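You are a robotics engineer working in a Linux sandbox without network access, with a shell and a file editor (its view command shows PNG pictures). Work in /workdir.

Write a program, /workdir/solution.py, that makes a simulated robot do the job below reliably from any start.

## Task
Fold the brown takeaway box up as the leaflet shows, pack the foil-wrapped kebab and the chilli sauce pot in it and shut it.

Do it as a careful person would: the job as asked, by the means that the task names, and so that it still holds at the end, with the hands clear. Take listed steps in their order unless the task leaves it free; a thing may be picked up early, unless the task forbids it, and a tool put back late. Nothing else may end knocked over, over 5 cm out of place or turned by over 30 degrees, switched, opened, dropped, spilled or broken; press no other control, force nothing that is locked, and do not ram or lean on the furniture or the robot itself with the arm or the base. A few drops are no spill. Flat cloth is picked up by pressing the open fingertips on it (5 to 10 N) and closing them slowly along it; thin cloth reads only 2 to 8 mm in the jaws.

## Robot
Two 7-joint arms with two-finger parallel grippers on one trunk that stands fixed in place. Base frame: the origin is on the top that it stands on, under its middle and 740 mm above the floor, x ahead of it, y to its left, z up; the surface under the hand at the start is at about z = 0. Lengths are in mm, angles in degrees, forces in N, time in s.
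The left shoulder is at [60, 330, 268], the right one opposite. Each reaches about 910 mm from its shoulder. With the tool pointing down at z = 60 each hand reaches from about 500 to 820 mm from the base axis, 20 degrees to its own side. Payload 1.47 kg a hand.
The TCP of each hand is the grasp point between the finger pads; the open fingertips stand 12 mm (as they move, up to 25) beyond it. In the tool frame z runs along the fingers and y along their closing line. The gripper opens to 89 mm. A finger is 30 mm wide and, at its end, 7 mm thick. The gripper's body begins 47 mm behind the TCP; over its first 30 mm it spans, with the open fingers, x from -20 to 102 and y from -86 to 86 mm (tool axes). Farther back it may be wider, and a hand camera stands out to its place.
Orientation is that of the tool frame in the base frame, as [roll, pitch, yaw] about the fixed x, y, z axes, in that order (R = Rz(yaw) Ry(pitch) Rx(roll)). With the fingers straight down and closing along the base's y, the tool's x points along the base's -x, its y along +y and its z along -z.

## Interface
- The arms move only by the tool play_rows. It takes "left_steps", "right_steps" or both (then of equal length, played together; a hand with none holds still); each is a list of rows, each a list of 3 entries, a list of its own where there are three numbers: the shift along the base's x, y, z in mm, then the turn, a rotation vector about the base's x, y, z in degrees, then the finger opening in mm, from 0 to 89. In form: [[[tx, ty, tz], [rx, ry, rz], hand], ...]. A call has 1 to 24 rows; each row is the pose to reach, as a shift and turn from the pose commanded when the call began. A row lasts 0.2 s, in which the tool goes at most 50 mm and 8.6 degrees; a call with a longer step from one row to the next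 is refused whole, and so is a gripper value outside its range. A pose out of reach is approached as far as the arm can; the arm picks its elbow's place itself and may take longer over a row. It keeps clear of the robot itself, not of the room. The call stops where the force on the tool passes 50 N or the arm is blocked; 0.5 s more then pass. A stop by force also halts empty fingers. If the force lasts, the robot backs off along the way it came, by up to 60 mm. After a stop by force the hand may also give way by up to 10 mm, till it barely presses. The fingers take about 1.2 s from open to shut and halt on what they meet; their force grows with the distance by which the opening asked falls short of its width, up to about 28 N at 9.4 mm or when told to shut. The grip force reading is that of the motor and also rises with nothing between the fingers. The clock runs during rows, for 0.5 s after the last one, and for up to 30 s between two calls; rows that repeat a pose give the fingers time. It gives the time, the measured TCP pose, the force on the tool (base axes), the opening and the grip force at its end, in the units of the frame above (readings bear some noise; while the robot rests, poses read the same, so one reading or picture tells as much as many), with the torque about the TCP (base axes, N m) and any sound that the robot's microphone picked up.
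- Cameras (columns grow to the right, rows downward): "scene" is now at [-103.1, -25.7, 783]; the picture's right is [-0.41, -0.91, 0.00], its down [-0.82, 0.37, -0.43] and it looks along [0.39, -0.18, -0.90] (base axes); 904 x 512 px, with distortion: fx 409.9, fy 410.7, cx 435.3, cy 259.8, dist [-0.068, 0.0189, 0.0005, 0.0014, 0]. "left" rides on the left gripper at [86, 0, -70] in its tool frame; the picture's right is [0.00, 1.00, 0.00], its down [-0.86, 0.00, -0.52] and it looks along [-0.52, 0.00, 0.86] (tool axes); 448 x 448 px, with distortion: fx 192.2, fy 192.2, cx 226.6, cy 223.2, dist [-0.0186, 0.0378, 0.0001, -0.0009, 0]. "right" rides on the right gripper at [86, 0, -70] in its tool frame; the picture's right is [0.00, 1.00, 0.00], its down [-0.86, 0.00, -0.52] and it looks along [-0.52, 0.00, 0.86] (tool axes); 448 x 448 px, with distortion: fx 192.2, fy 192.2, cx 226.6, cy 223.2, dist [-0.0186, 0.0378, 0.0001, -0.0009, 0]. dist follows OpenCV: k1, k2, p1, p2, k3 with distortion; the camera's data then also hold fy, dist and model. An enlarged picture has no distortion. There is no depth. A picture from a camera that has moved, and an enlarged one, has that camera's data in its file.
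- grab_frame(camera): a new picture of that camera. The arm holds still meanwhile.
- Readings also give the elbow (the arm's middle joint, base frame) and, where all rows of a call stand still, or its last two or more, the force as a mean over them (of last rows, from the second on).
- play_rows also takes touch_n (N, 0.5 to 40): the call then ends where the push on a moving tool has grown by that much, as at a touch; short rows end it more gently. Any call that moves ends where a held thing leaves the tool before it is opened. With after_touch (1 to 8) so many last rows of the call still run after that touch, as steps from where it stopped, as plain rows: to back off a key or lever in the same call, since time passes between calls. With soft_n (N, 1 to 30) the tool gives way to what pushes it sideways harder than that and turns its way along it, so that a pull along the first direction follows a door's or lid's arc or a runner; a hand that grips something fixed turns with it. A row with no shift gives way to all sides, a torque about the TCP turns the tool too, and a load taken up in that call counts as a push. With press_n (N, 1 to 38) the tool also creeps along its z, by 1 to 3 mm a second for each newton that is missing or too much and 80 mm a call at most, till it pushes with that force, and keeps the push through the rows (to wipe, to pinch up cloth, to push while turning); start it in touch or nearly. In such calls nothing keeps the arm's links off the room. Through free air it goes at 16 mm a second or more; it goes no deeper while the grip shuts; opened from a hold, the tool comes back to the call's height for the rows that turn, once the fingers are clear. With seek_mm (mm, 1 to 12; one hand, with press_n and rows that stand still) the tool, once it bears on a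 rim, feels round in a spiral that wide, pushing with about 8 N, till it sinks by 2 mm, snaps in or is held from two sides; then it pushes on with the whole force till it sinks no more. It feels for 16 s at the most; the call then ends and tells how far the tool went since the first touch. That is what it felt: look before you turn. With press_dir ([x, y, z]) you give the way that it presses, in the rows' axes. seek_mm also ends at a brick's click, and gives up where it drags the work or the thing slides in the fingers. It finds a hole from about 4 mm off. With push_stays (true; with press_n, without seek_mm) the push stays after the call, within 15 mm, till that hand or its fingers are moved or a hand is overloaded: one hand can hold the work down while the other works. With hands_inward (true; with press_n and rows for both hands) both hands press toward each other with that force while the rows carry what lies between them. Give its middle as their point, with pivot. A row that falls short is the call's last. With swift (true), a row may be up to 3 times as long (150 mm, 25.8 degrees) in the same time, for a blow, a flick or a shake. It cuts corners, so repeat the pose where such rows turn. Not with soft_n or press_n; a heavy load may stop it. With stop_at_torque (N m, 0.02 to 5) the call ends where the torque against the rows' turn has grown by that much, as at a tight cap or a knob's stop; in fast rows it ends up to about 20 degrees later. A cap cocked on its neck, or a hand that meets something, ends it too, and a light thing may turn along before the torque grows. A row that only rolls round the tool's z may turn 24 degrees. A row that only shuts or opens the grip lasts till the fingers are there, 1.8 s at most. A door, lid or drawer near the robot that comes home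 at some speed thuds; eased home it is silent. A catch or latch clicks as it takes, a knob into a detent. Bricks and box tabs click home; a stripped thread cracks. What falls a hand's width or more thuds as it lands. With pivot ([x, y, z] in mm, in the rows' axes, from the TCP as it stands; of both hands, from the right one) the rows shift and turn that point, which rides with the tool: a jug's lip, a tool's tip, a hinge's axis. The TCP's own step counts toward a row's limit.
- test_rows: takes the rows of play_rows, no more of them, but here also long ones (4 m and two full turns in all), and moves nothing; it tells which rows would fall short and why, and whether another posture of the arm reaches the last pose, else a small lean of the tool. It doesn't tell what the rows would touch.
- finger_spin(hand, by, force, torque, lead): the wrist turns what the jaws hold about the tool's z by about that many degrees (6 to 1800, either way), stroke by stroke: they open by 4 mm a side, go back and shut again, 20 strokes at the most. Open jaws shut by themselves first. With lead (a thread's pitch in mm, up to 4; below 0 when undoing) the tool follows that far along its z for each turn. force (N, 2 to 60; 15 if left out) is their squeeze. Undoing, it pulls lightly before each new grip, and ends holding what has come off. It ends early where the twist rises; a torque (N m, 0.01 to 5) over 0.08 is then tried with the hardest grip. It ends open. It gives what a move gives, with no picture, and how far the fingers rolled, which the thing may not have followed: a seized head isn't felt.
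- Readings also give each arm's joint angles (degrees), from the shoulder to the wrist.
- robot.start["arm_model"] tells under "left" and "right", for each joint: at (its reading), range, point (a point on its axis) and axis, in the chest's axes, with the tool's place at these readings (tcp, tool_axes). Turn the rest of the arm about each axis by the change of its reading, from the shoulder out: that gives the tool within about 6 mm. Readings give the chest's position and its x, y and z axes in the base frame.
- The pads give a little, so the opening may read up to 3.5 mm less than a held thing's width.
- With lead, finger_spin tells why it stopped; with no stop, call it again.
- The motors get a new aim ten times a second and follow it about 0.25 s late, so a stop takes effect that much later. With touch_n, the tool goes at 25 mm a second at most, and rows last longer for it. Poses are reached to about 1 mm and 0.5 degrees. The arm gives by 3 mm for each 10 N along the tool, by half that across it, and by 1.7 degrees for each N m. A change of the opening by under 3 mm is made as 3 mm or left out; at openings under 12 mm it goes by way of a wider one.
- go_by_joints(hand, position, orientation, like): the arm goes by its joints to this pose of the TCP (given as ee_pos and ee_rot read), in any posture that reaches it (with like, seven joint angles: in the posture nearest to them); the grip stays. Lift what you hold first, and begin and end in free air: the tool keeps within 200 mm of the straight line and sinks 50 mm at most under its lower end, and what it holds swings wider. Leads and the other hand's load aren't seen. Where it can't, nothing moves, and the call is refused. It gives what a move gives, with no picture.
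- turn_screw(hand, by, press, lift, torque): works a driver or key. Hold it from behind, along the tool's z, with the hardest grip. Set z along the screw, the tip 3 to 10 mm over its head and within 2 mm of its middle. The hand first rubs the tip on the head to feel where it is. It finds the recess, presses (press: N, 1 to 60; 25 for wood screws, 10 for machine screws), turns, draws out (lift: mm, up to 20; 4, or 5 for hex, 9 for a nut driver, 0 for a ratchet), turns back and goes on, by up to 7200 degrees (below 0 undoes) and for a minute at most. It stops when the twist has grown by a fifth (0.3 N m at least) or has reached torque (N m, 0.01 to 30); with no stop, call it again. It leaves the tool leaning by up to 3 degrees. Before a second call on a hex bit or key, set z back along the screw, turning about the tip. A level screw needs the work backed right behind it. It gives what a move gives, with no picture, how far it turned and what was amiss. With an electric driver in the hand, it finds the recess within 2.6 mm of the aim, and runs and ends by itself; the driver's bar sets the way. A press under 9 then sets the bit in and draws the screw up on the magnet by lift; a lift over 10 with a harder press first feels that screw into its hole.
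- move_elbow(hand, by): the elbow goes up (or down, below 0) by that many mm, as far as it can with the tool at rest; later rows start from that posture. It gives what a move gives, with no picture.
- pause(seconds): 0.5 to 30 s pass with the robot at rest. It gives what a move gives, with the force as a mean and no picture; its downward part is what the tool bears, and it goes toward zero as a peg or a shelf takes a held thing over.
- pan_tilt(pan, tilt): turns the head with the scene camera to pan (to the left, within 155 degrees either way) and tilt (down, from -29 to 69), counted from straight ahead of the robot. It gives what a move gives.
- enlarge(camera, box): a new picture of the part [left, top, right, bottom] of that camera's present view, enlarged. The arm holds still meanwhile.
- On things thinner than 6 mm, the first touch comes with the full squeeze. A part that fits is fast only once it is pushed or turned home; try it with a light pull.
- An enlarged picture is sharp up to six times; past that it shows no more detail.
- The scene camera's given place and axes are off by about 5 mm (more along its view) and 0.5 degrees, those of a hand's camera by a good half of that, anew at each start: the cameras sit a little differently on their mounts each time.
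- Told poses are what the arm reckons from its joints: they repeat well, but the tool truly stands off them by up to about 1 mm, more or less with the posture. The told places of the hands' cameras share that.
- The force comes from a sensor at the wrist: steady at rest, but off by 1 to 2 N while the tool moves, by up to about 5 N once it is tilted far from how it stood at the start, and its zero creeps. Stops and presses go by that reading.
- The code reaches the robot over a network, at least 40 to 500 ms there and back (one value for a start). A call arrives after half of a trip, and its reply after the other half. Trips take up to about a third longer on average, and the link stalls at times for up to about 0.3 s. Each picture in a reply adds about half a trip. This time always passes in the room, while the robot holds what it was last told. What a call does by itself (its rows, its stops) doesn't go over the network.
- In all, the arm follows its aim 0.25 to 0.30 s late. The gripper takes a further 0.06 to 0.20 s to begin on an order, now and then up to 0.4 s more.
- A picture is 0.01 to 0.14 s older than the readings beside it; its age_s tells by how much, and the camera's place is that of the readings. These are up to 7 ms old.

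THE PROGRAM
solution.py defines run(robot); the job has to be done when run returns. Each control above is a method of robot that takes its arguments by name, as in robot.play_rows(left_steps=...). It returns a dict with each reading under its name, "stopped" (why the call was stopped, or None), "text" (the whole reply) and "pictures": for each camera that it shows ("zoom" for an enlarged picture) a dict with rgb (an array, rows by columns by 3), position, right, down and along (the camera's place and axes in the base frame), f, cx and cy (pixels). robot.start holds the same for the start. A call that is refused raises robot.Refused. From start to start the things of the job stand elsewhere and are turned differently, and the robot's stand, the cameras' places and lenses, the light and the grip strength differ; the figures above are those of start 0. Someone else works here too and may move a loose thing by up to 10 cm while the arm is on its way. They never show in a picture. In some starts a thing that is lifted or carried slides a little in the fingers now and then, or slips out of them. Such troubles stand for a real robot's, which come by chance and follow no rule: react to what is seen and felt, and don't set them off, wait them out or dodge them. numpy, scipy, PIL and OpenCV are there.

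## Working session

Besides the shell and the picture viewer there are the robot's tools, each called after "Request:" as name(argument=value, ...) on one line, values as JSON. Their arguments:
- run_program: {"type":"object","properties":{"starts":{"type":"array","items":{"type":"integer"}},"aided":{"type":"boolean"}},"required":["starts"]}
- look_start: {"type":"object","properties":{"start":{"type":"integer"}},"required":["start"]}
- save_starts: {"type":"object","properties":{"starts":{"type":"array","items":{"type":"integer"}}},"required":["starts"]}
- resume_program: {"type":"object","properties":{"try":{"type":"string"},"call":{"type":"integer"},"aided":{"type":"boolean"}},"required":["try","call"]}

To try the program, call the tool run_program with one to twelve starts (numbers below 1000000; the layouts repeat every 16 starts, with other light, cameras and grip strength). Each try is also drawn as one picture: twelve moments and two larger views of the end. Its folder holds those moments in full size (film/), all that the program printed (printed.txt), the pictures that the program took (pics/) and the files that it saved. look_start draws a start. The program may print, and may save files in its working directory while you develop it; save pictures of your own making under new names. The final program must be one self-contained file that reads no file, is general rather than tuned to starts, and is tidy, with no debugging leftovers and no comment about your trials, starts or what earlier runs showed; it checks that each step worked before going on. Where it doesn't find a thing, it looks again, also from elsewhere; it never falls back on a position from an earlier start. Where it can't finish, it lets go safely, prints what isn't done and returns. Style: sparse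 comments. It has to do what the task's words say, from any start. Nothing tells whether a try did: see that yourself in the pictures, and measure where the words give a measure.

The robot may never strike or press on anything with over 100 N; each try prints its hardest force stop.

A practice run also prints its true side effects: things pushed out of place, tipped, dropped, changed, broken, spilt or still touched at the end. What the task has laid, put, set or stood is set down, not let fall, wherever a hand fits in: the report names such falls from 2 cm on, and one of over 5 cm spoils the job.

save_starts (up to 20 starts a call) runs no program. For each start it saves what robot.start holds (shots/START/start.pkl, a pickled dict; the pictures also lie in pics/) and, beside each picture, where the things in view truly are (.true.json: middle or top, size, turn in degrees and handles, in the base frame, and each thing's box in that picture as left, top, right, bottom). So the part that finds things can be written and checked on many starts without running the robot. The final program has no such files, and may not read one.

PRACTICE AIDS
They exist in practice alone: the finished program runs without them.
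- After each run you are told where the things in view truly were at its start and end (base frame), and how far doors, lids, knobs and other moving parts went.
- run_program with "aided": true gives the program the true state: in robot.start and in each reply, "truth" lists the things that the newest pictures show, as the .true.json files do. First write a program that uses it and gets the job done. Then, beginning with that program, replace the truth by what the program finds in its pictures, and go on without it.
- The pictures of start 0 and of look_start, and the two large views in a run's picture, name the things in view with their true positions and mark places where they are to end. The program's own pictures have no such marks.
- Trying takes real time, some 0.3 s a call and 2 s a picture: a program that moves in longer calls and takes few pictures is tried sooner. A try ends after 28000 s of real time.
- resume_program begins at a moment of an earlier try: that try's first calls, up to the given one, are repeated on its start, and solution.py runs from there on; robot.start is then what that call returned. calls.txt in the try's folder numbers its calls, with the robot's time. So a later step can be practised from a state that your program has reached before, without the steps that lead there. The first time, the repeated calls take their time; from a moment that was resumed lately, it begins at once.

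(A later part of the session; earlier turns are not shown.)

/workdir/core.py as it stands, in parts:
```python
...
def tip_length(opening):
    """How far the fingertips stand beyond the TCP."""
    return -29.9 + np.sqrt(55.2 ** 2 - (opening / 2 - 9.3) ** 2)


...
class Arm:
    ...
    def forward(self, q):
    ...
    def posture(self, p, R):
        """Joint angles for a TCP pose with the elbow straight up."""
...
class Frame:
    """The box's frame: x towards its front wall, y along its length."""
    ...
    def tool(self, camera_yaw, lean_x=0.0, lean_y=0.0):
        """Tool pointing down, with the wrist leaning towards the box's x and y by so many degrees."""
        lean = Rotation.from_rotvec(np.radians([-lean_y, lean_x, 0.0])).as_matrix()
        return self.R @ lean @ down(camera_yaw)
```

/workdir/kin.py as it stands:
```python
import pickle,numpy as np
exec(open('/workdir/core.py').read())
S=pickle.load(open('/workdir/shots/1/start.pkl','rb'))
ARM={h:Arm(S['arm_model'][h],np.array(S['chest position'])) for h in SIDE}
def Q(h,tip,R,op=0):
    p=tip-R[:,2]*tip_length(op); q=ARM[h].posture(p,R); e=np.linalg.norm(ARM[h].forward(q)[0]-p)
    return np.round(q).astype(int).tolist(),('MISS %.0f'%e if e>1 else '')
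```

View /workdir/runs/039_start1/film.png

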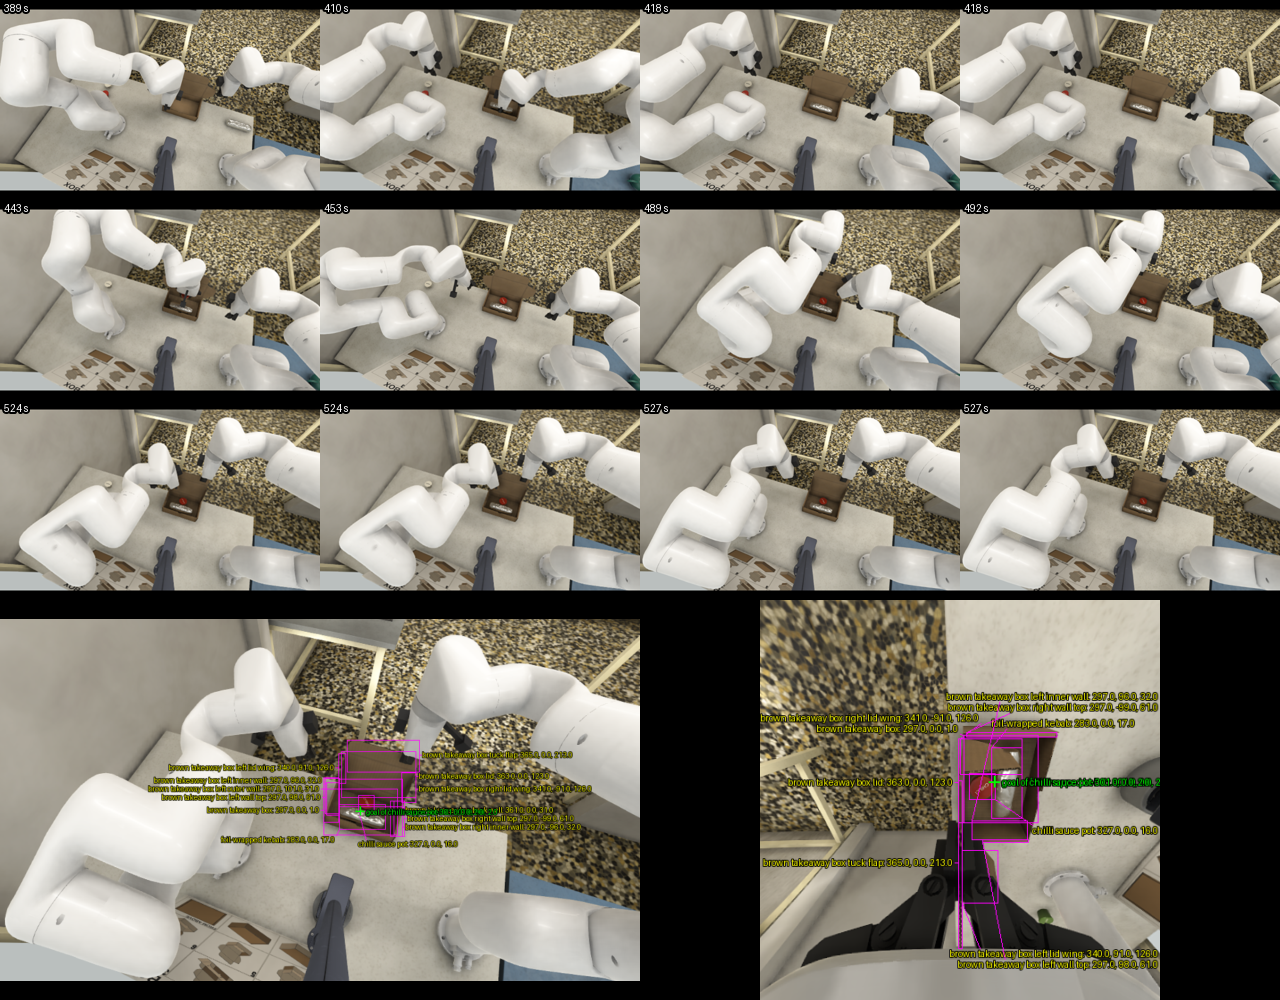

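```bash
cd /workdir && cat runs/023_start1/printed.txt | head -30; cat runs/025_start1/printed.txt | head -30;  cat runs/035_start1/printed.txt | head -30; cat runs/039_start1/printed.txt | head -40;  cat runs/042_start1/printed.txt | head -40
```

```text
grip 38.7 15.2
{'name': 'foil-wrapped kebab', 'centre': [292.0, -340.0, 15.0], 'size': [140.0, 40.0, 30.0], 'yaw': -90.0, 'tilt': 0, 'foot_top_z': [0.0, 30.0]}
catch 7 7.663898508099352
#20 edge box 206.0 137.0 1.7  | front=12 | l tip[127.6, 34.0, 12.1] f[7.7, 2.8, -0.3] | r tip[-27.1, 1.0, 0.0] f[-1.5, -5.1, 18.0]
#21 arc box 205.8 137.0 1.7  | front=47 | l tip[108.3, 33.3, 44.8] f[4.8, 1.4, 2.0] | r tip[-27.0, 1.0, 0.0] f[-1.8, -4.8, 17.9]
#23 rest box 205.8 137.0 1.7  | front=19 | l tip[106.9, 33.2, 14.8] f[0.7, -0.1, -0.3] | r tip[-27.0, 1.0, 0.0] f[-1.4, -4.7, 18.0]
#24 arc2 box 205.8 137.4 1.6  | front=52 | l tip[68.7, 33.5, 41.8] f[3.4, -0.9, -0.2] | r tip[-27.0, 0.7, 0.0] f[-1.5, -5.0, 17.9]
#25 grip box 205.8 137.4 1.6  | front=71 | l tip[75.0, 33.3, 34.7] f[3.4, 1.3, 2.1] | r tip[-27.0, 0.7, 0.0] f[-1.3, -4.8, 17.7]
   [26] stopped in row 2 (right hand): the held thing left the tool; the commanded pose is now the measured one
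#33 turned box 294.2 9.0 -180.0 z2 tilt0 | front=69 | l tip[75.9, 33.5, 34.7] f[0.1, -0.5, 0.6]
   q left [42.9, 1.9, 29.4, 149.0, -43.0, 29.8, 20.2]
#36 held box 294.2 9.0 -180.0 z2 tilt0 | front=70 | l tip[75.8, 33.5, 34.4] f[0.1, -0.4, 0.3] | r tip[-1.9, 197.9, -0.7] f[3.6, 2.1, 18.3]
#38 free box 294.2 9.0 -180.0 z2 tilt0 | front=38 | l tip[91.0, 33.5, 134.6] f[0.2, -0.1, 0.2] | r tip[-1.9, 197.9, -0.7] f[3.5, 2.4, 18.1]
   [40] left hand out of reach, approached as far as the arm can: row 9 (row 9: the arm is stretched; short by 27.0 mm and 0.0 degrees)
Traceback (most recent call last):
  File "solution.py", line 400, in run
    raise_back(b,f,hand)
    ~~~~~~~~~~^^^^^^^^^^
  File "solution.py", line 360, in raise_back
    b.move(hand, (f.at(-200, y, 150), f.tool(180, -20), 0), (wall_pose(f, -1, y, 255, 0, 20, 22)[0] + EZ * 100,),
    ~~~~~~^^^^^^^^^^^^^^^^^^^^^^^^^^^^^^^^^^^^^^^^^^^^^^^^^^^^^^^^^^^^^^^^^^^^^^^^^^^^^^^^^^^^^^^^^^^^^^^^^^^^^^^
  File "solution.py", line 190, in move
    return self.play({hand: path}, **options)
           ~~~~~~~~~^^^^^^^^^^^^^^^^^^^^^^^^^
#3 held box 294.2 9.0 -180.0 z2 tilt0 | front=70 | l tip[75.7, 33.5, 34.8] f[-0.3, 0.0, 0.0] | r tip[-0.8, 202.4, 3.6] f[-1.6, -1.0, 14.6]
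   q right [23.8, -7.5, 6.9, 169.9, 49.7, 16.8, 72.9]
#7 f140 box 294.4 9.0 -180.2  | front=139 | l tip[40.8, 45.6, 33.3] f[1.8, -0.8, 1.2]
#8 146 box 294.6 9.0 -180.2  | front=143 Lfrontear=-5 Rfrontear=-5 | l tip[38.5, 45.5, 30.5] f[2.3, -0.7, 3.9]
#9 150 box 294.6 9.0 -180.2  | front=146 Lfrontear=-9 Rfrontear=-9 | l tip[36.6, 45.6, 28.3] f[3.3, -1.2, 6.0]
#10 154 box 294.6 9.0 -180.2  | front=149 Lfrontear=-14 Rfrontear=-14 | l tip[35.4, 45.4, 26.3] f[4.2, -1.1, 7.5]
#12 front done box 294.6 9.0 -180.2  | front=82 Lfrontear=-3 Rfrontear=-3 | l tip[97.3, 45.4, 116.4] f[0.1, -0.6, 0.0]
#14 tuck box 294.3 9.0 -180.1  | front=82 Rfrontear=-3 | l tip[-313.8, 8.5, -22.6] f[-0.7, -0.1, 0.2]
r 239.59007665719537
#16 90 box 292.7 9.0 -179.9  | back=85 front=82 lid=11 Rfrontear=-3 tuckflap=3 | l tip[-62.6, 0.5, 208.7] f[-1.4, 0.5, -0.1]
#17 slid box 292.7 9.0 -179.9 z2 tilt0 | back=89 front=82 Rfrontear=-3 | l tip[-76.3, 45.3, 40.6] f[-2.8, 0.0, -0.2]
#18 120 box 292.7 9.0 -179.9  | back=118 front=82 Rfrontear=-3 | l tip[-55.1, 44.7, 37.3] f[-2.6, 0.9, 0.3]
#19 140 box 292.7 9.0 -179.9  | back=138 front=82 lid=2 Rfrontear=-3 | l tip[-42.4, 44.7, 30.0] f[-2.6, 0.0, 1.0]
#20 146 box 292.7 9.0 -179.9  | back=142 front=82 Lbackear=-3 lid=2 Rbackear=-3 Rfrontear=-3 | l tip[-41.1, 45.3, 27.7] f[-3.8, 0.3, 2.1]
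#21 150 box 292.7 9.0 -179.9  | back=144 front=82 Lbackear=-6 lid=2 Rbackear=-6 Rfrontear=-3 | l tip[-40.1, 45.2, 26.3] f[-3.5, -1.4, 4.2]
#22 154 box 292.7 9.0 -179.9  | back=146 front=82 Lbackear=-10 lid=2 Rbackear=-10 Rfrontear=-3 | l tip[-39.1, 45.7, 25.2] f[-5.2, -0.6, 5.2]
#23 back box 292.7 9.0 -179.9  | back=74 front=82 Rfrontear=-3 | l tip[-92.5, 45.1, 35.0] f[-0.9, 0.3, -0.3]
#26 45 box 292.7 9.0 -179.7  | Lbackear=37 Lfrontear=-3 Rfrontear=-3 | l tip[-47.6, -140.4, 29.3] f[-1.3, -1.0, 0.0]
#27 90 box 292.6 8.9 -179.8  | back=89 Lbackear=85 Lfrontear=-3 Rfrontear=-3 | l tip[-25.5, -113.9, 29.0] f[-0.8, -0.8, 0.5]
#28 120 box 292.6 8.9 -179.8  | back=82 Lbackear=117 Lfrontear=-3 Rfrontear=-3 | l tip[-24.9, -91.1, 29.2] f[-0.5, -0.2, 0.5]
#29 145 box 292.6 8.9 -179.8  | back=72 Lbackear=137 Lfrontear=-3 Rfrontear=-3 | l tip[-33.6, -74.5, 28.9] f[-0.5, -0.7, 0.6]
#30 ear box 292.7 9.0 -179.7  | Lbackear=74 Lfrontear=-3 Rfrontear=-3 | l tip[-0.9, -150.3, 89.2] f[-0.5, -0.2, 0.4]
#32 45 box 293.9 9.0 -180.0 z4 tilt2 | front=109 Lbackear=74 Lfrontear=24 Linner=2 Louter=-7 Lwalltop=3 Rfrontear=-3 Router=2 | l tip[48.9, -140.4, 29.1] f[1.5, -2.6, 0.8]
#33 90 box 314.1 3.8 -185.1 z5 tilt2 | front=115 Lbackear=74 Lfrontear=24 Linner=3 Louter=-10 Lwalltop=5 Rfrontear=-3 Router=2 | l tip[57.7, -116.5, 29.1] f[3.0, -4.8, 1.2]
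#34 120 box 318.0 2.8 -185.8 z2 tilt1 | back=66 front=118 Lbackear=74 Lfrontear=7 Louter=-3 Rfrontear=-3 | l tip[58.8, -90.9, 29.9] f[1.0, -0.3, 1.7]
#35 145 box 318.0 2.8 -185.8 z2 tilt0 | back=66 front=109 Lbackear=74 Lfrontear=7 Rfrontear=-3 | l tip[65.0, -73.2, 29.2] f[0.7, -0.8, 1.2]
#36 ear box 318.0 3.0 -185.7  | Lbackear=74 Lfrontear=9 Rfrontear=-3 | l tip[41.6, -163.2, 89.7] f[-0.2, -0.0, 0.2]
#36 end box 318.0 3.0 -185.7  | Lbackear=74 Lfrontear=9 Rfrontear=-3 | r tip[4.0, 198.8, 1.6] f[2.4, 0.3, 25.6]
#5 back ear box 345.4 29.8 -165.4  | back=82 front=90 Lfrontear=-11 Rbackear=153 Rfrontear=-11 | r tip[-30.4, 63.1, 15.6] f[0.4, 0.2, -0.2]
#6 ear box 345.4 29.6 -165.2  | back=82 front=90 Lbackear=-10 Lfrontear=-11 Rbackear=92 Rfrontear=-11 | r tip[84.4, 150.5, 85.1] f[0.1, 0.2, 0.1]
#10 front ear box 345.2 29.2 -165.5  | back=82 front=90 Lfrontear=-11 Rbackear=92 Rfrontear=150 | r tip[25.8, 68.6, 13.7] f[-0.4, 0.4, 0.2]
#11 ear box 345.4 29.6 -165.2  | back=82 front=90 Lbackear=-10 Lfrontear=-11 Rbackear=92 Rfrontear=90 | r tip[19.1, 143.1, 90.7] f[0.2, 0.1, -0.4]
#15 took box 345.4 0.0 -180.2  | back=80 front=90 Lbackear=-10 Lfrontear=-11 Rbackear=92 Rfrontear=90 | r tip[63.4, 70.6, 36.4] f[0.5, -0.3, -0.2]
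#23 back ear box 346.2 -30.4 -195.2  | back=83 front=90 Lbackear=152 Lfrontear=-10 Rbackear=92 Rfrontear=90 | l tip[-28.7, -63.1, 14.9] f[-0.1, -0.5, 0.5]
#24 ear box 346.0 -30.2 -195.0  | back=83 front=90 Lbackear=91 Lfrontear=-10 Rbackear=91 Rfrontear=90 | l tip[86.2, -149.5, 85.0] f[-0.3, -0.2, 0.2]
#28 front ear box 345.8 -30.4 -195.0  | back=83 front=90 Lbackear=91 Lfrontear=154 Rbackear=91 Rfrontear=90 | l tip[27.3, -69.1, 12.8] f[-0.6, -0.4, 0.4]
#29 ear box 346.0 -30.4 -195.0  | back=83 front=90 Lbackear=91 Lfrontear=92 Rbackear=91 Rfrontear=90 | l tip[20.7, -142.4, 90.2] f[-0.3, 0.0, 0.3]
#29 end box 346.0 -30.4 -195.0  | back=83 front=90 Lbackear=91 Lfrontear=92 Rbackear=91 Rfrontear=90 | r tip[64.0, 70.2, 36.4] f[-0.2, 0.3, 0.0]
#31 15 box 345.4 -30.4 -195.2  | back=82 front=90 Lbackear=90 Lfrontear=92 Linner=7 Louter=10 Lwalltop=7 | l tip[10.2, -219.8, 9.0] f[-1.2, -2.0, 0.2]
#32 40 box 346.0 -30.2 -195.0  | back=82 front=90 Lbackear=90 Lfrontear=92 Linner=10 Louter=30 Lwalltop=11 | l tip[39.4, -195.3, 54.7] f[-0.8, -0.7, -0.1]
#33 60 box 345.8 -30.4 -195.2  | back=82 front=90 Lbackear=90 Lfrontear=92 Linner=8 Louter=53 Lwalltop=9 | l tip[39.7, -163.0, 82.5] f[-0.5, -1.1, 0.1]
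#34 75 box 346.0 -30.4 -195.0  | back=82 front=90 Lbackear=90 Lfrontear=92 Linner=7 Louter=70 Lwalltop=8 | l tip[39.0, -134.1, 93.8] f[-0.9, -1.4, 0.0]
#35 90 box 346.0 -30.4 -195.0  | back=82 front=90 Lbackear=90 Lfrontear=92 Linner=6 Louter=88 Lwalltop=6 | l tip[39.0, -102.9, 98.7] f[-0.5, -0.9, 0.5]
#35 upright box 346.0 -30.4 -195.0  | back=82 front=90 Lbackear=90 Lfrontear=92 Linner=6 Louter=88 Lwalltop=6 | l tip[39.0, -102.9, 98.7] f[-0.5, -0.9, 0.5]
   q left [36.1, -16.9, -2.7, 159.0, 50.3, 30.4, -24.2]
#36 roll 20 box 346.0 -31.0 -195.5  | back=82 front=90 Lbackear=90 Lfrontear=92 Linner=9 Louter=90 Lwalltop=11 | l tip[39.7, -114.0, 93.0] f[-0.4, -1.6, 0.3]
#37 roll 50 box 345.6 -30.6 -195.2  | back=82 front=90 Lbackear=91 Lfrontear=92 Linner=14 Louter=90 Lwalltop=38 | l tip[38.9, -91.2, 80.8] f[-0.6, -1.6, 0.9]
#38 roll 80 box 345.6 -30.4 -195.2  | back=82 front=90 Lbackear=94 Lfrontear=92 Linner=13 Louter=90 Lwalltop=68 | l tip[39.2, -80.3, 59.3] f[-0.9, -1.1, 1.3]
#39 roll 90 box 346.0 -30.4 -195.0  | back=83 front=90 Lbackear=94 Lfrontear=92 Linner=16 Louter=90 Lwalltop=75 | l tip[39.1, -79.8, 52.6] f[-0.6, -0.2, 1.7]
#40 roll 110 box 345.6 -30.4 -195.2  | back=84 front=90 Lbackear=94 Lfrontear=92 Linner=30 Louter=90 Lwalltop=81 | l tip[38.8, -79.9, 41.7] f[-1.3, 0.1, 1.4]
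#41 roll 130 box 346.0 -30.4 -195.0  | back=86 front=90 Lbackear=90 Lfrontear=92 Linner=33 Louter=90 Lwalltop=97 | l tip[39.0, -84.1, 32.4] f[-0.2, -0.5, 1.2]
#42 roll 150 box 345.6 -30.6 -195.2  | back=86 front=90 Lbackear=90 Lfrontear=92 Linner=52 Louter=90 Lwalltop=101 | l tip[38.6, -90.1, 26.0] f[-0.4, -2.0, 2.8]
   [43] stopped in row 1 (left hand): the held thing left the tool; the commanded pose is now the measured one
#44 roll 160 box 345.6 -30.4 -195.2  | back=86 front=90 Lbackear=90 Lfrontear=92 Linner=60 Louter=90 Lwalltop=102 | l tip[39.0, -92.8, 23.2] f[-0.2, -0.7, 2.3]
#45 shut box 346.0 -31.0 -195.5  | back=86 front=90 Lbackear=90 Lfrontear=90 Linner=108 Louter=90 Lwalltop=72 | l tip[39.3, -98.9, 23.5] f[-0.3, -1.6, 5.4]
6.4 28.3
#46 open box 345.8 -30.4 -195.2  | back=86 front=90 Lbackear=90 Lfrontear=90 Linner=99 Louter=90 Lwalltop=81 | l tip[39.5, -98.5, 21.8] f[-0.2, -0.3, 0.3]
#47 up box 345.6 -30.4 -195.2  | back=86 front=90 Lbackear=90 Lfrontear=90 Linner=98 Louter=90 Lwalltop=81 | l tip[39.8, -98.3, 102.2] f[-0.1, -0.2, 0.1]
#0 start box 300.3 -0.0 -180.1  | back=89 front=90 Rbackear=90 Rfrontear=90 Rinner=90 Router=90 Rwalltop=89
grip 39.2 7.6
lifted 39.2 8.0 [-0.3 -0.1 -1.5]
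   q right [-4.4, -44.9, 2.0, 169.2, 1.9, 55.8, 85.9]
True 2.7900966072187217
   q right [13.8, 10.6, 40.4, 143.0, -13.8, 29.8, 155.6]
#13 kebab box 300.3 -0.0 -180.1  | back=89 front=90 Rbackear=90 Rfrontear=90 Rinner=90 Router=90 Rwalltop=89
grip 46.9 8.2
lifted 46.9 8.3 [ 0.5  0.2 -0.2]
   q left [-42.8, -38.7, -0.3, 164.1, -0.1, 64.7, 0.1]
True -2.3566558340420443
   q left [49.3, 10.2, 2.5, 142.9, -23.0, 22.2, -107.2]
[-3.10000000e+01  3.79640508e-15  1.60000000e+01] [ 1.40000000e+01 -1.71450552e-15  1.70000000e+01]
#29 packed box 300.0 0.0 -180.0  | Lfrontear=90 Linner=91 Louter=90 Lwalltop=89 Rbackear=90 Rfrontear=90 Rinner=90 Router=90 Rwalltop=89
#33 took box 300.2 0.0 -180.1  | back=89 | l tip[-66.2, -58.1, 215.2] f[-0.2, 0.2, 0.5]
#37 wing box 298.4 0.5 -180.3  | back=89 front=90 Rlidwing=156 tuckflap=2 | r tip[-36.6, 62.3, 149.8] f[0.7, 0.7, -0.1]
#38 wing box 298.2 0.0 -180.1  | back=89 Rlidwing=93 tuckflap=2 | r tip[-11.2, 170.0, 200.2] f[0.3, 0.1, -0.2]
#39 w1 box 298.2 0.0 -180.1  | back=89 Rlidwing=93 tuckflap=2
#41 took box 298.4 0.1 -180.2  | back=89 Rlidwing=93 tuckflap=2 | r tip[-67.5, 57.9, 214.5] f[-1.4, 0.4, -0.3]
#47 wing box 296.7 -0.2 -180.1  | back=89 front=90 Llidwing=157 Rlidwing=93 tuckflap=2 | l tip[-38.3, -62.2, 150.4] f[0.2, -0.6, 0.3]
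#48 wing box 296.8 0.0 -180.1  | back=89 Llidwing=94 Rlidwing=93 tuckflap=2 | l tip[-12.8, -170.0, 200.5] f[-0.5, -0.2, 0.6]
#49 w2 box 296.8 0.0 -180.1  | back=89 Llidwing=94 Rlidwing=93 tuckflap=2
#3 pinned box 298.4 -0.6 -179.7  | back=90 front=90 Llidwing=93 Rlidwing=93 tuckflap=2 | l tip[34.8, -110.7, 57.5] f[0.1, -0.4, 9.7]
#8 took box 298.6 -1.0 -179.8  | back=90 front=90 Llidwing=93 Rlidwing=93 | r tip[-65.8, 57.4, 214.6] f[0.3, 0.3, 0.1]
#10 tuck box 299.2 -0.6 -179.5  | back=87 front=90 Llidwing=93 lid=-25 Rlidwing=93 tuckflap=91 | r tip[-98.9, 57.5, 184.0] f[-1.1, 2.5, 4.5]
   q right [47.7, -17.4, 11.8, 156.2, -91.7, 46.4, 43.0]
#13 tuck box 298.7 -0.7 -179.6  | back=91 front=90 Llidwing=93 lid=-8 Rlidwing=93 tuckflap=52 | r tip[-18.3, 199.2, 264.6] f[0.2, -0.0, -0.2]
#14 creased box 298.7 -0.7 -179.6  | back=91 front=90 Llidwing=93 lid=-8 Rlidwing=93 tuckflap=52
#17 lid 72 box 298.8 -1.2 -179.5  | back=91 front=90 Llidwing=93 lid=17 Rlidwing=93 tuckflap=52 | r tip[13.8, 23.8, 163.6] f[-0.6, 0.4, 0.8]
#18 lid 56 box 298.9 -1.1 -179.5  | front=90 Llidwing=93 lid=32 Rlidwing=93 tuckflap=52 | r tip[39.6, 24.5, 149.1] f[-1.0, 0.0, 0.3]
#19 lid 48 box 298.9 -1.1 -179.5  | front=90 Llidwing=93 lid=40 Rlidwing=93 tuckflap=52 | r tip[49.7, 24.3, 138.2] f[-0.8, -0.4, 0.7]
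#20 over box 298.6 -1.4 -179.7  | front=90 Llidwing=93 lid=48 Rlidwing=93 tuckflap=53 | r tip[48.8, 24.2, 133.8] f[0.2, -0.0, 1.2]
#21 90 box 298.6 -1.7 -179.7  | front=90 Llidwing=93 lid=49 Rlidwing=93 tuckflap=90 | r tip[27.3, 23.8, 109.3] f[1.1, 0.6, 1.3]
#22 109 box 298.6 -1.7 -179.7  | front=90 Llidwing=93 lid=54 Rlidwing=93 tuckflap=107 | r tip[20.2, 23.4, 98.9] f[2.3, -0.6, 2.9]
#23 in box 298.6 -1.7 -179.7  | front=90 Llidwing=93 lid=67 Rlidwing=93 tuckflap=110 | r tip[18.1, 23.6, 79.9] f[0.9, 1.1, 4.2]
#24 16 box 298.6 -1.7 -179.7  | front=90 Llidwing=93 lid=69 Rlidwing=93 tuckflap=104 | r tip[19.9, 23.7, 76.3] f[1.1, 0.1, 4.0]
   [25] stopped in row 3 (right hand): the held thing left the tool; the commanded pose is now the measured one
#26 slide box 297.6 -2.1 -180.2  | front=90 Llidwing=93 lid=77 Rlidwing=93 tuckflap=100 | r tip[41.8, 23.2, 74.3] f[-1.2, 0.4, 1.2]
#27 slide box 297.4 -2.3 -180.3  | front=90 Llidwing=93 lid=82 Rlidwing=93 tuckflap=97 | r tip[62.0, 23.7, 71.0] f[-0.7, 0.9, 1.1]
#28 slide box 297.1 -2.4 -180.5  | front=89 Llidwing=93 lid=85 Rlidwing=93 tuckflap=94 | r tip[79.2, 24.0, 68.1] f[0.5, 0.3, 0.3]
#29 down box 297.1 -2.7 -180.6  | front=89 Llidwing=93 lid=91 Rlidwing=93 tuckflap=89 | r tip[78.0, 23.6, 57.7] f[0.7, -0.2, 1.8]
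#30 dwell box 297.1 -2.7 -180.6  | front=89 Llidwing=93 lid=91 Rlidwing=93 tuckflap=89 | r tip[78.9, 23.9, 57.8] f[-0.1, 0.4, 1.4]
#31 up box 297.1 -2.7 -180.6  | front=89 Llidwing=93 lid=91 Rlidwing=93 tuckflap=89 | r tip[79.2, 24.0, 107.8] f[0.4, 0.1, -0.1]
#32 shut box 297.1 -2.7 -180.6  | front=89 Llidwing=93 lid=91 Rlidwing=93 tuckflap=89
#39 end box 296.7 -2.7 -180.3  | Llidwing=93 lid=91 Rlidwing=93
```

```bash
cd /workdir && cat > /tmp/r.py <<'EOF'
exec(open('/workdir/kin.py').read())
import time
def T(h,x,y,z,yaw,lean,op=50):
    R=Frame(0,0,yaw).tool(0,lean); p=np.array([x,y,z])-R[:,2]*tip_length(op); q=ARM[h].posture(p,R); t,_,pts,_=ARM[h].forward(q)
    print(h[0],(x,y,z,yaw,lean),np.round(q).astype(int).tolist(),'miss %.0f'%np.linalg.norm(t-p),'elb',np.round(pts[2]).tolist(),np.round(pts[3]).tolist(),'wr',np.round(pts[5]).tolist())
t0=time.time()
for l in (0,-10,-20): T('left',300,-362,12,-90,l)
for l in (0,-10): T('left',300,-320,12,-90,l)
for l in (0,10): T('right',300,-362,12,-90,l); T('right',300,-362,110,90,l)
T('left',113,-177,12,-126,0);T('left',92,-166,12,-64,0);T('left',171,-240,12,-18,0)
T('right',33,112,15,0,20);T('right',33,112,15,30,20);T('left',33,112,15,-30,20);T('left',33,112,15,-90,20)
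T('left',166,462,15,51,20);T('left',187,456,15,45,20);T('left',166,462,110,51,20)
T('right',189,-533,12,73,0);T('right',189,-533,12,-107,10);T('right',216,-458,12,22,10);T('right',216,-458,12,22,20);T('right',183,-478,12,14,20)
T('left',360,345,300,0,0)
print((time.time()-t0)/24)
print(S['arm_model']['left']['range'])
EOF
python3 /tmp/r.py
```

```text
l (300, -362, 12, -90, 0) [71, 90, 0, 3, 0, 88, -19] miss 17 elb [156.0, 53.0, 270.0] [156.0, 53.0, 217.0] wr [269.0, -273.0, 281.0]
l (300, -362, 12, -90, -10) [70, 59, 0, 61, 4, 50, -23] miss 0 elb [147.0, 93.0, 417.0] [156.0, 68.0, 372.0] wr [271.0, -246.0, 266.0]
l (300, -362, 12, -90, -20) [70, 52, 0, 78, 13, 31, -31] miss 0 elb [141.0, 113.0, 448.0] [152.0, 83.0, 406.0] wr [261.0, -208.0, 243.0]
l (300, -320, 12, -90, 0) [70, 59, 0, 59, 0, 62, -20] miss 0 elb [147.0, 95.0, 419.0] [156.0, 69.0, 374.0] wr [274.0, -249.0, 282.0]
l (300, -320, 12, -90, -10) [69, 50, 0, 79, 5, 42, -25] miss 0 elb [141.0, 122.0, 457.0] [153.0, 90.0, 417.0] wr [268.0, -205.0, 266.0]
r (300, -362, 12, -90, 0) [-8, -19, 0, 175, 0, 24, 82] miss 0 elb [-34.0, -317.0, 545.0] [15.0, -324.0, 562.0] wr [225.0, -352.0, 282.0]
r (300, -362, 110, 90, 0) [-8, -41, 0, 168, 0, 53, -98] miss 0 elb [-132.0, -304.0, 488.0] [-93.0, -310.0, 522.0] wr [225.0, -352.0, 380.0]
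r (300, -362, 12, -90, 10) [-13, -17, 0, 172, 21, 28, 58] miss 0 elb [-21.0, -312.0, 549.0] [28.0, -323.0, 564.0] wr [235.0, -370.0, 285.0]
r (300, -362, 110, 90, 10) [1, -42, 0, 169, -12, 54, -81] miss 0 elb [-134.0, -334.0, 487.0] [-95.0, -333.0, 522.0] wr [225.0, -326.0, 378.0]
l (113, -177, 12, -126, 0) [84, 25, 0, 119, 0, 36, -42] miss 0 elb [73.0, 209.0, 535.0] [78.0, 162.0, 513.0] wr [105.0, -101.0, 282.0]
l (92, -166, 12, -64, 0) [86, 23, 0, 122, 0, 35, 22] miss 0 elb [67.0, 217.0, 538.0] [70.0, 169.0, 518.0] wr [87.0, -90.0, 282.0]
l (171, -240, 12, -18, 0) [79, 35, 0, 101, 0, 44, 61] miss 0 elb [92.0, 164.0, 507.0] [101.0, 121.0, 477.0] wr [156.0, -165.0, 282.0]
r (33, 112, 15, 0, 20) [86, 17, 0, 132, 34, 38, 58] miss 0 elb [66.0, -247.0, 549.0] [70.0, -197.0, 534.0] wr [87.0, 48.0, 282.0]
r (33, 112, 15, 30, 20) [86, 22, 0, 123, 22, 49, 40] miss 0 elb [68.0, -222.0, 541.0] [71.0, -174.0, 521.0] wr [90.0, 89.0, 289.0]
l (33, 112, 15, -30, 20) [84, -14, 0, 168, 25, 41, 33] miss 0 elb [53.0, 400.0, 553.0] [58.0, 349.0, 565.0] wr [81.0, 131.0, 290.0]
l (33, 112, 15, -90, 20) [95, -7, 0, 160, 3, 47, 3] miss 0 elb [63.0, 365.0, 559.0] [58.0, 314.0, 565.0] wr [37.0, 91.0, 295.0]
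l (166, 462, 15, 51, 20) [-51, -17, 0, 170, 0, 47, 0] miss 0 elb [6.0, 263.0, 548.0] [38.0, 302.0, 564.0] wr [179.0, 478.0, 295.0]
l (187, 456, 15, 45, 20) [-45, -15, 0, 168, 0, 47, 0] miss 0 elb [7.0, 277.0, 551.0] [43.0, 313.0, 565.0] wr [202.0, 471.0, 295.0]
l (166, 462, 110, 51, 20) [-51, -36, 0, 163, 0, 73, 0] miss 0 elb [-47.0, 196.0, 506.0] [-21.0, 230.0, 537.0] wr [179.0, 478.0, 390.0]
r (189, -533, 12, 73, 0) [-58, -19, 0, 175, 0, 24, -131] miss 0 elb [8.0, -248.0, 545.0] [35.0, -290.0, 562.0] wr [148.0, -469.0, 282.0]
r (189, -533, 12, -107, 10) [-62, -13, 0, 168, 13, 33, 34] miss 0 elb [28.0, -270.0, 553.0] [52.0, -315.0, 565.0] wr [153.0, -506.0, 289.0]
r (216, -458, 12, 22, 10) [-33, -24, 0, 177, -15, 34, -42] miss 0 elb [-40.0, -265.0, 536.0] [0.0, -291.0, 557.0] wr [189.0, -414.0, 287.0]
r (216, -458, 12, 22, 20) [-26, -16, 0, 170, -23, 41, -29] miss 0 elb [-10.0, -296.0, 550.0] [35.0, -318.0, 564.0] wr [230.0, -413.0, 288.0]
r (183, -478, 12, 14, 20) [-36, -18, 0, 172, -23, 41, -30] miss 0 elb [-14.0, -276.0, 546.0] [26.0, -306.0, 563.0] wr [203.0, -434.0, 288.0]
l (360, 345, 300, 0, 0) [-3, -35, 0, 133, 0, 82, -3] miss 0 elb [-108.0, 322.0, 508.0] [-65.0, 324.0, 538.0] wr [284.0, 341.0, 570.0]
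0.0015926460425059001
[[-175.0, 175.0], [-116.0, 118.0], [-175.0, 175.0], [-3.0, 181.0], [-175.0, 175.0], [-95.0, 178.0], [-175.0, 175.0]]
```

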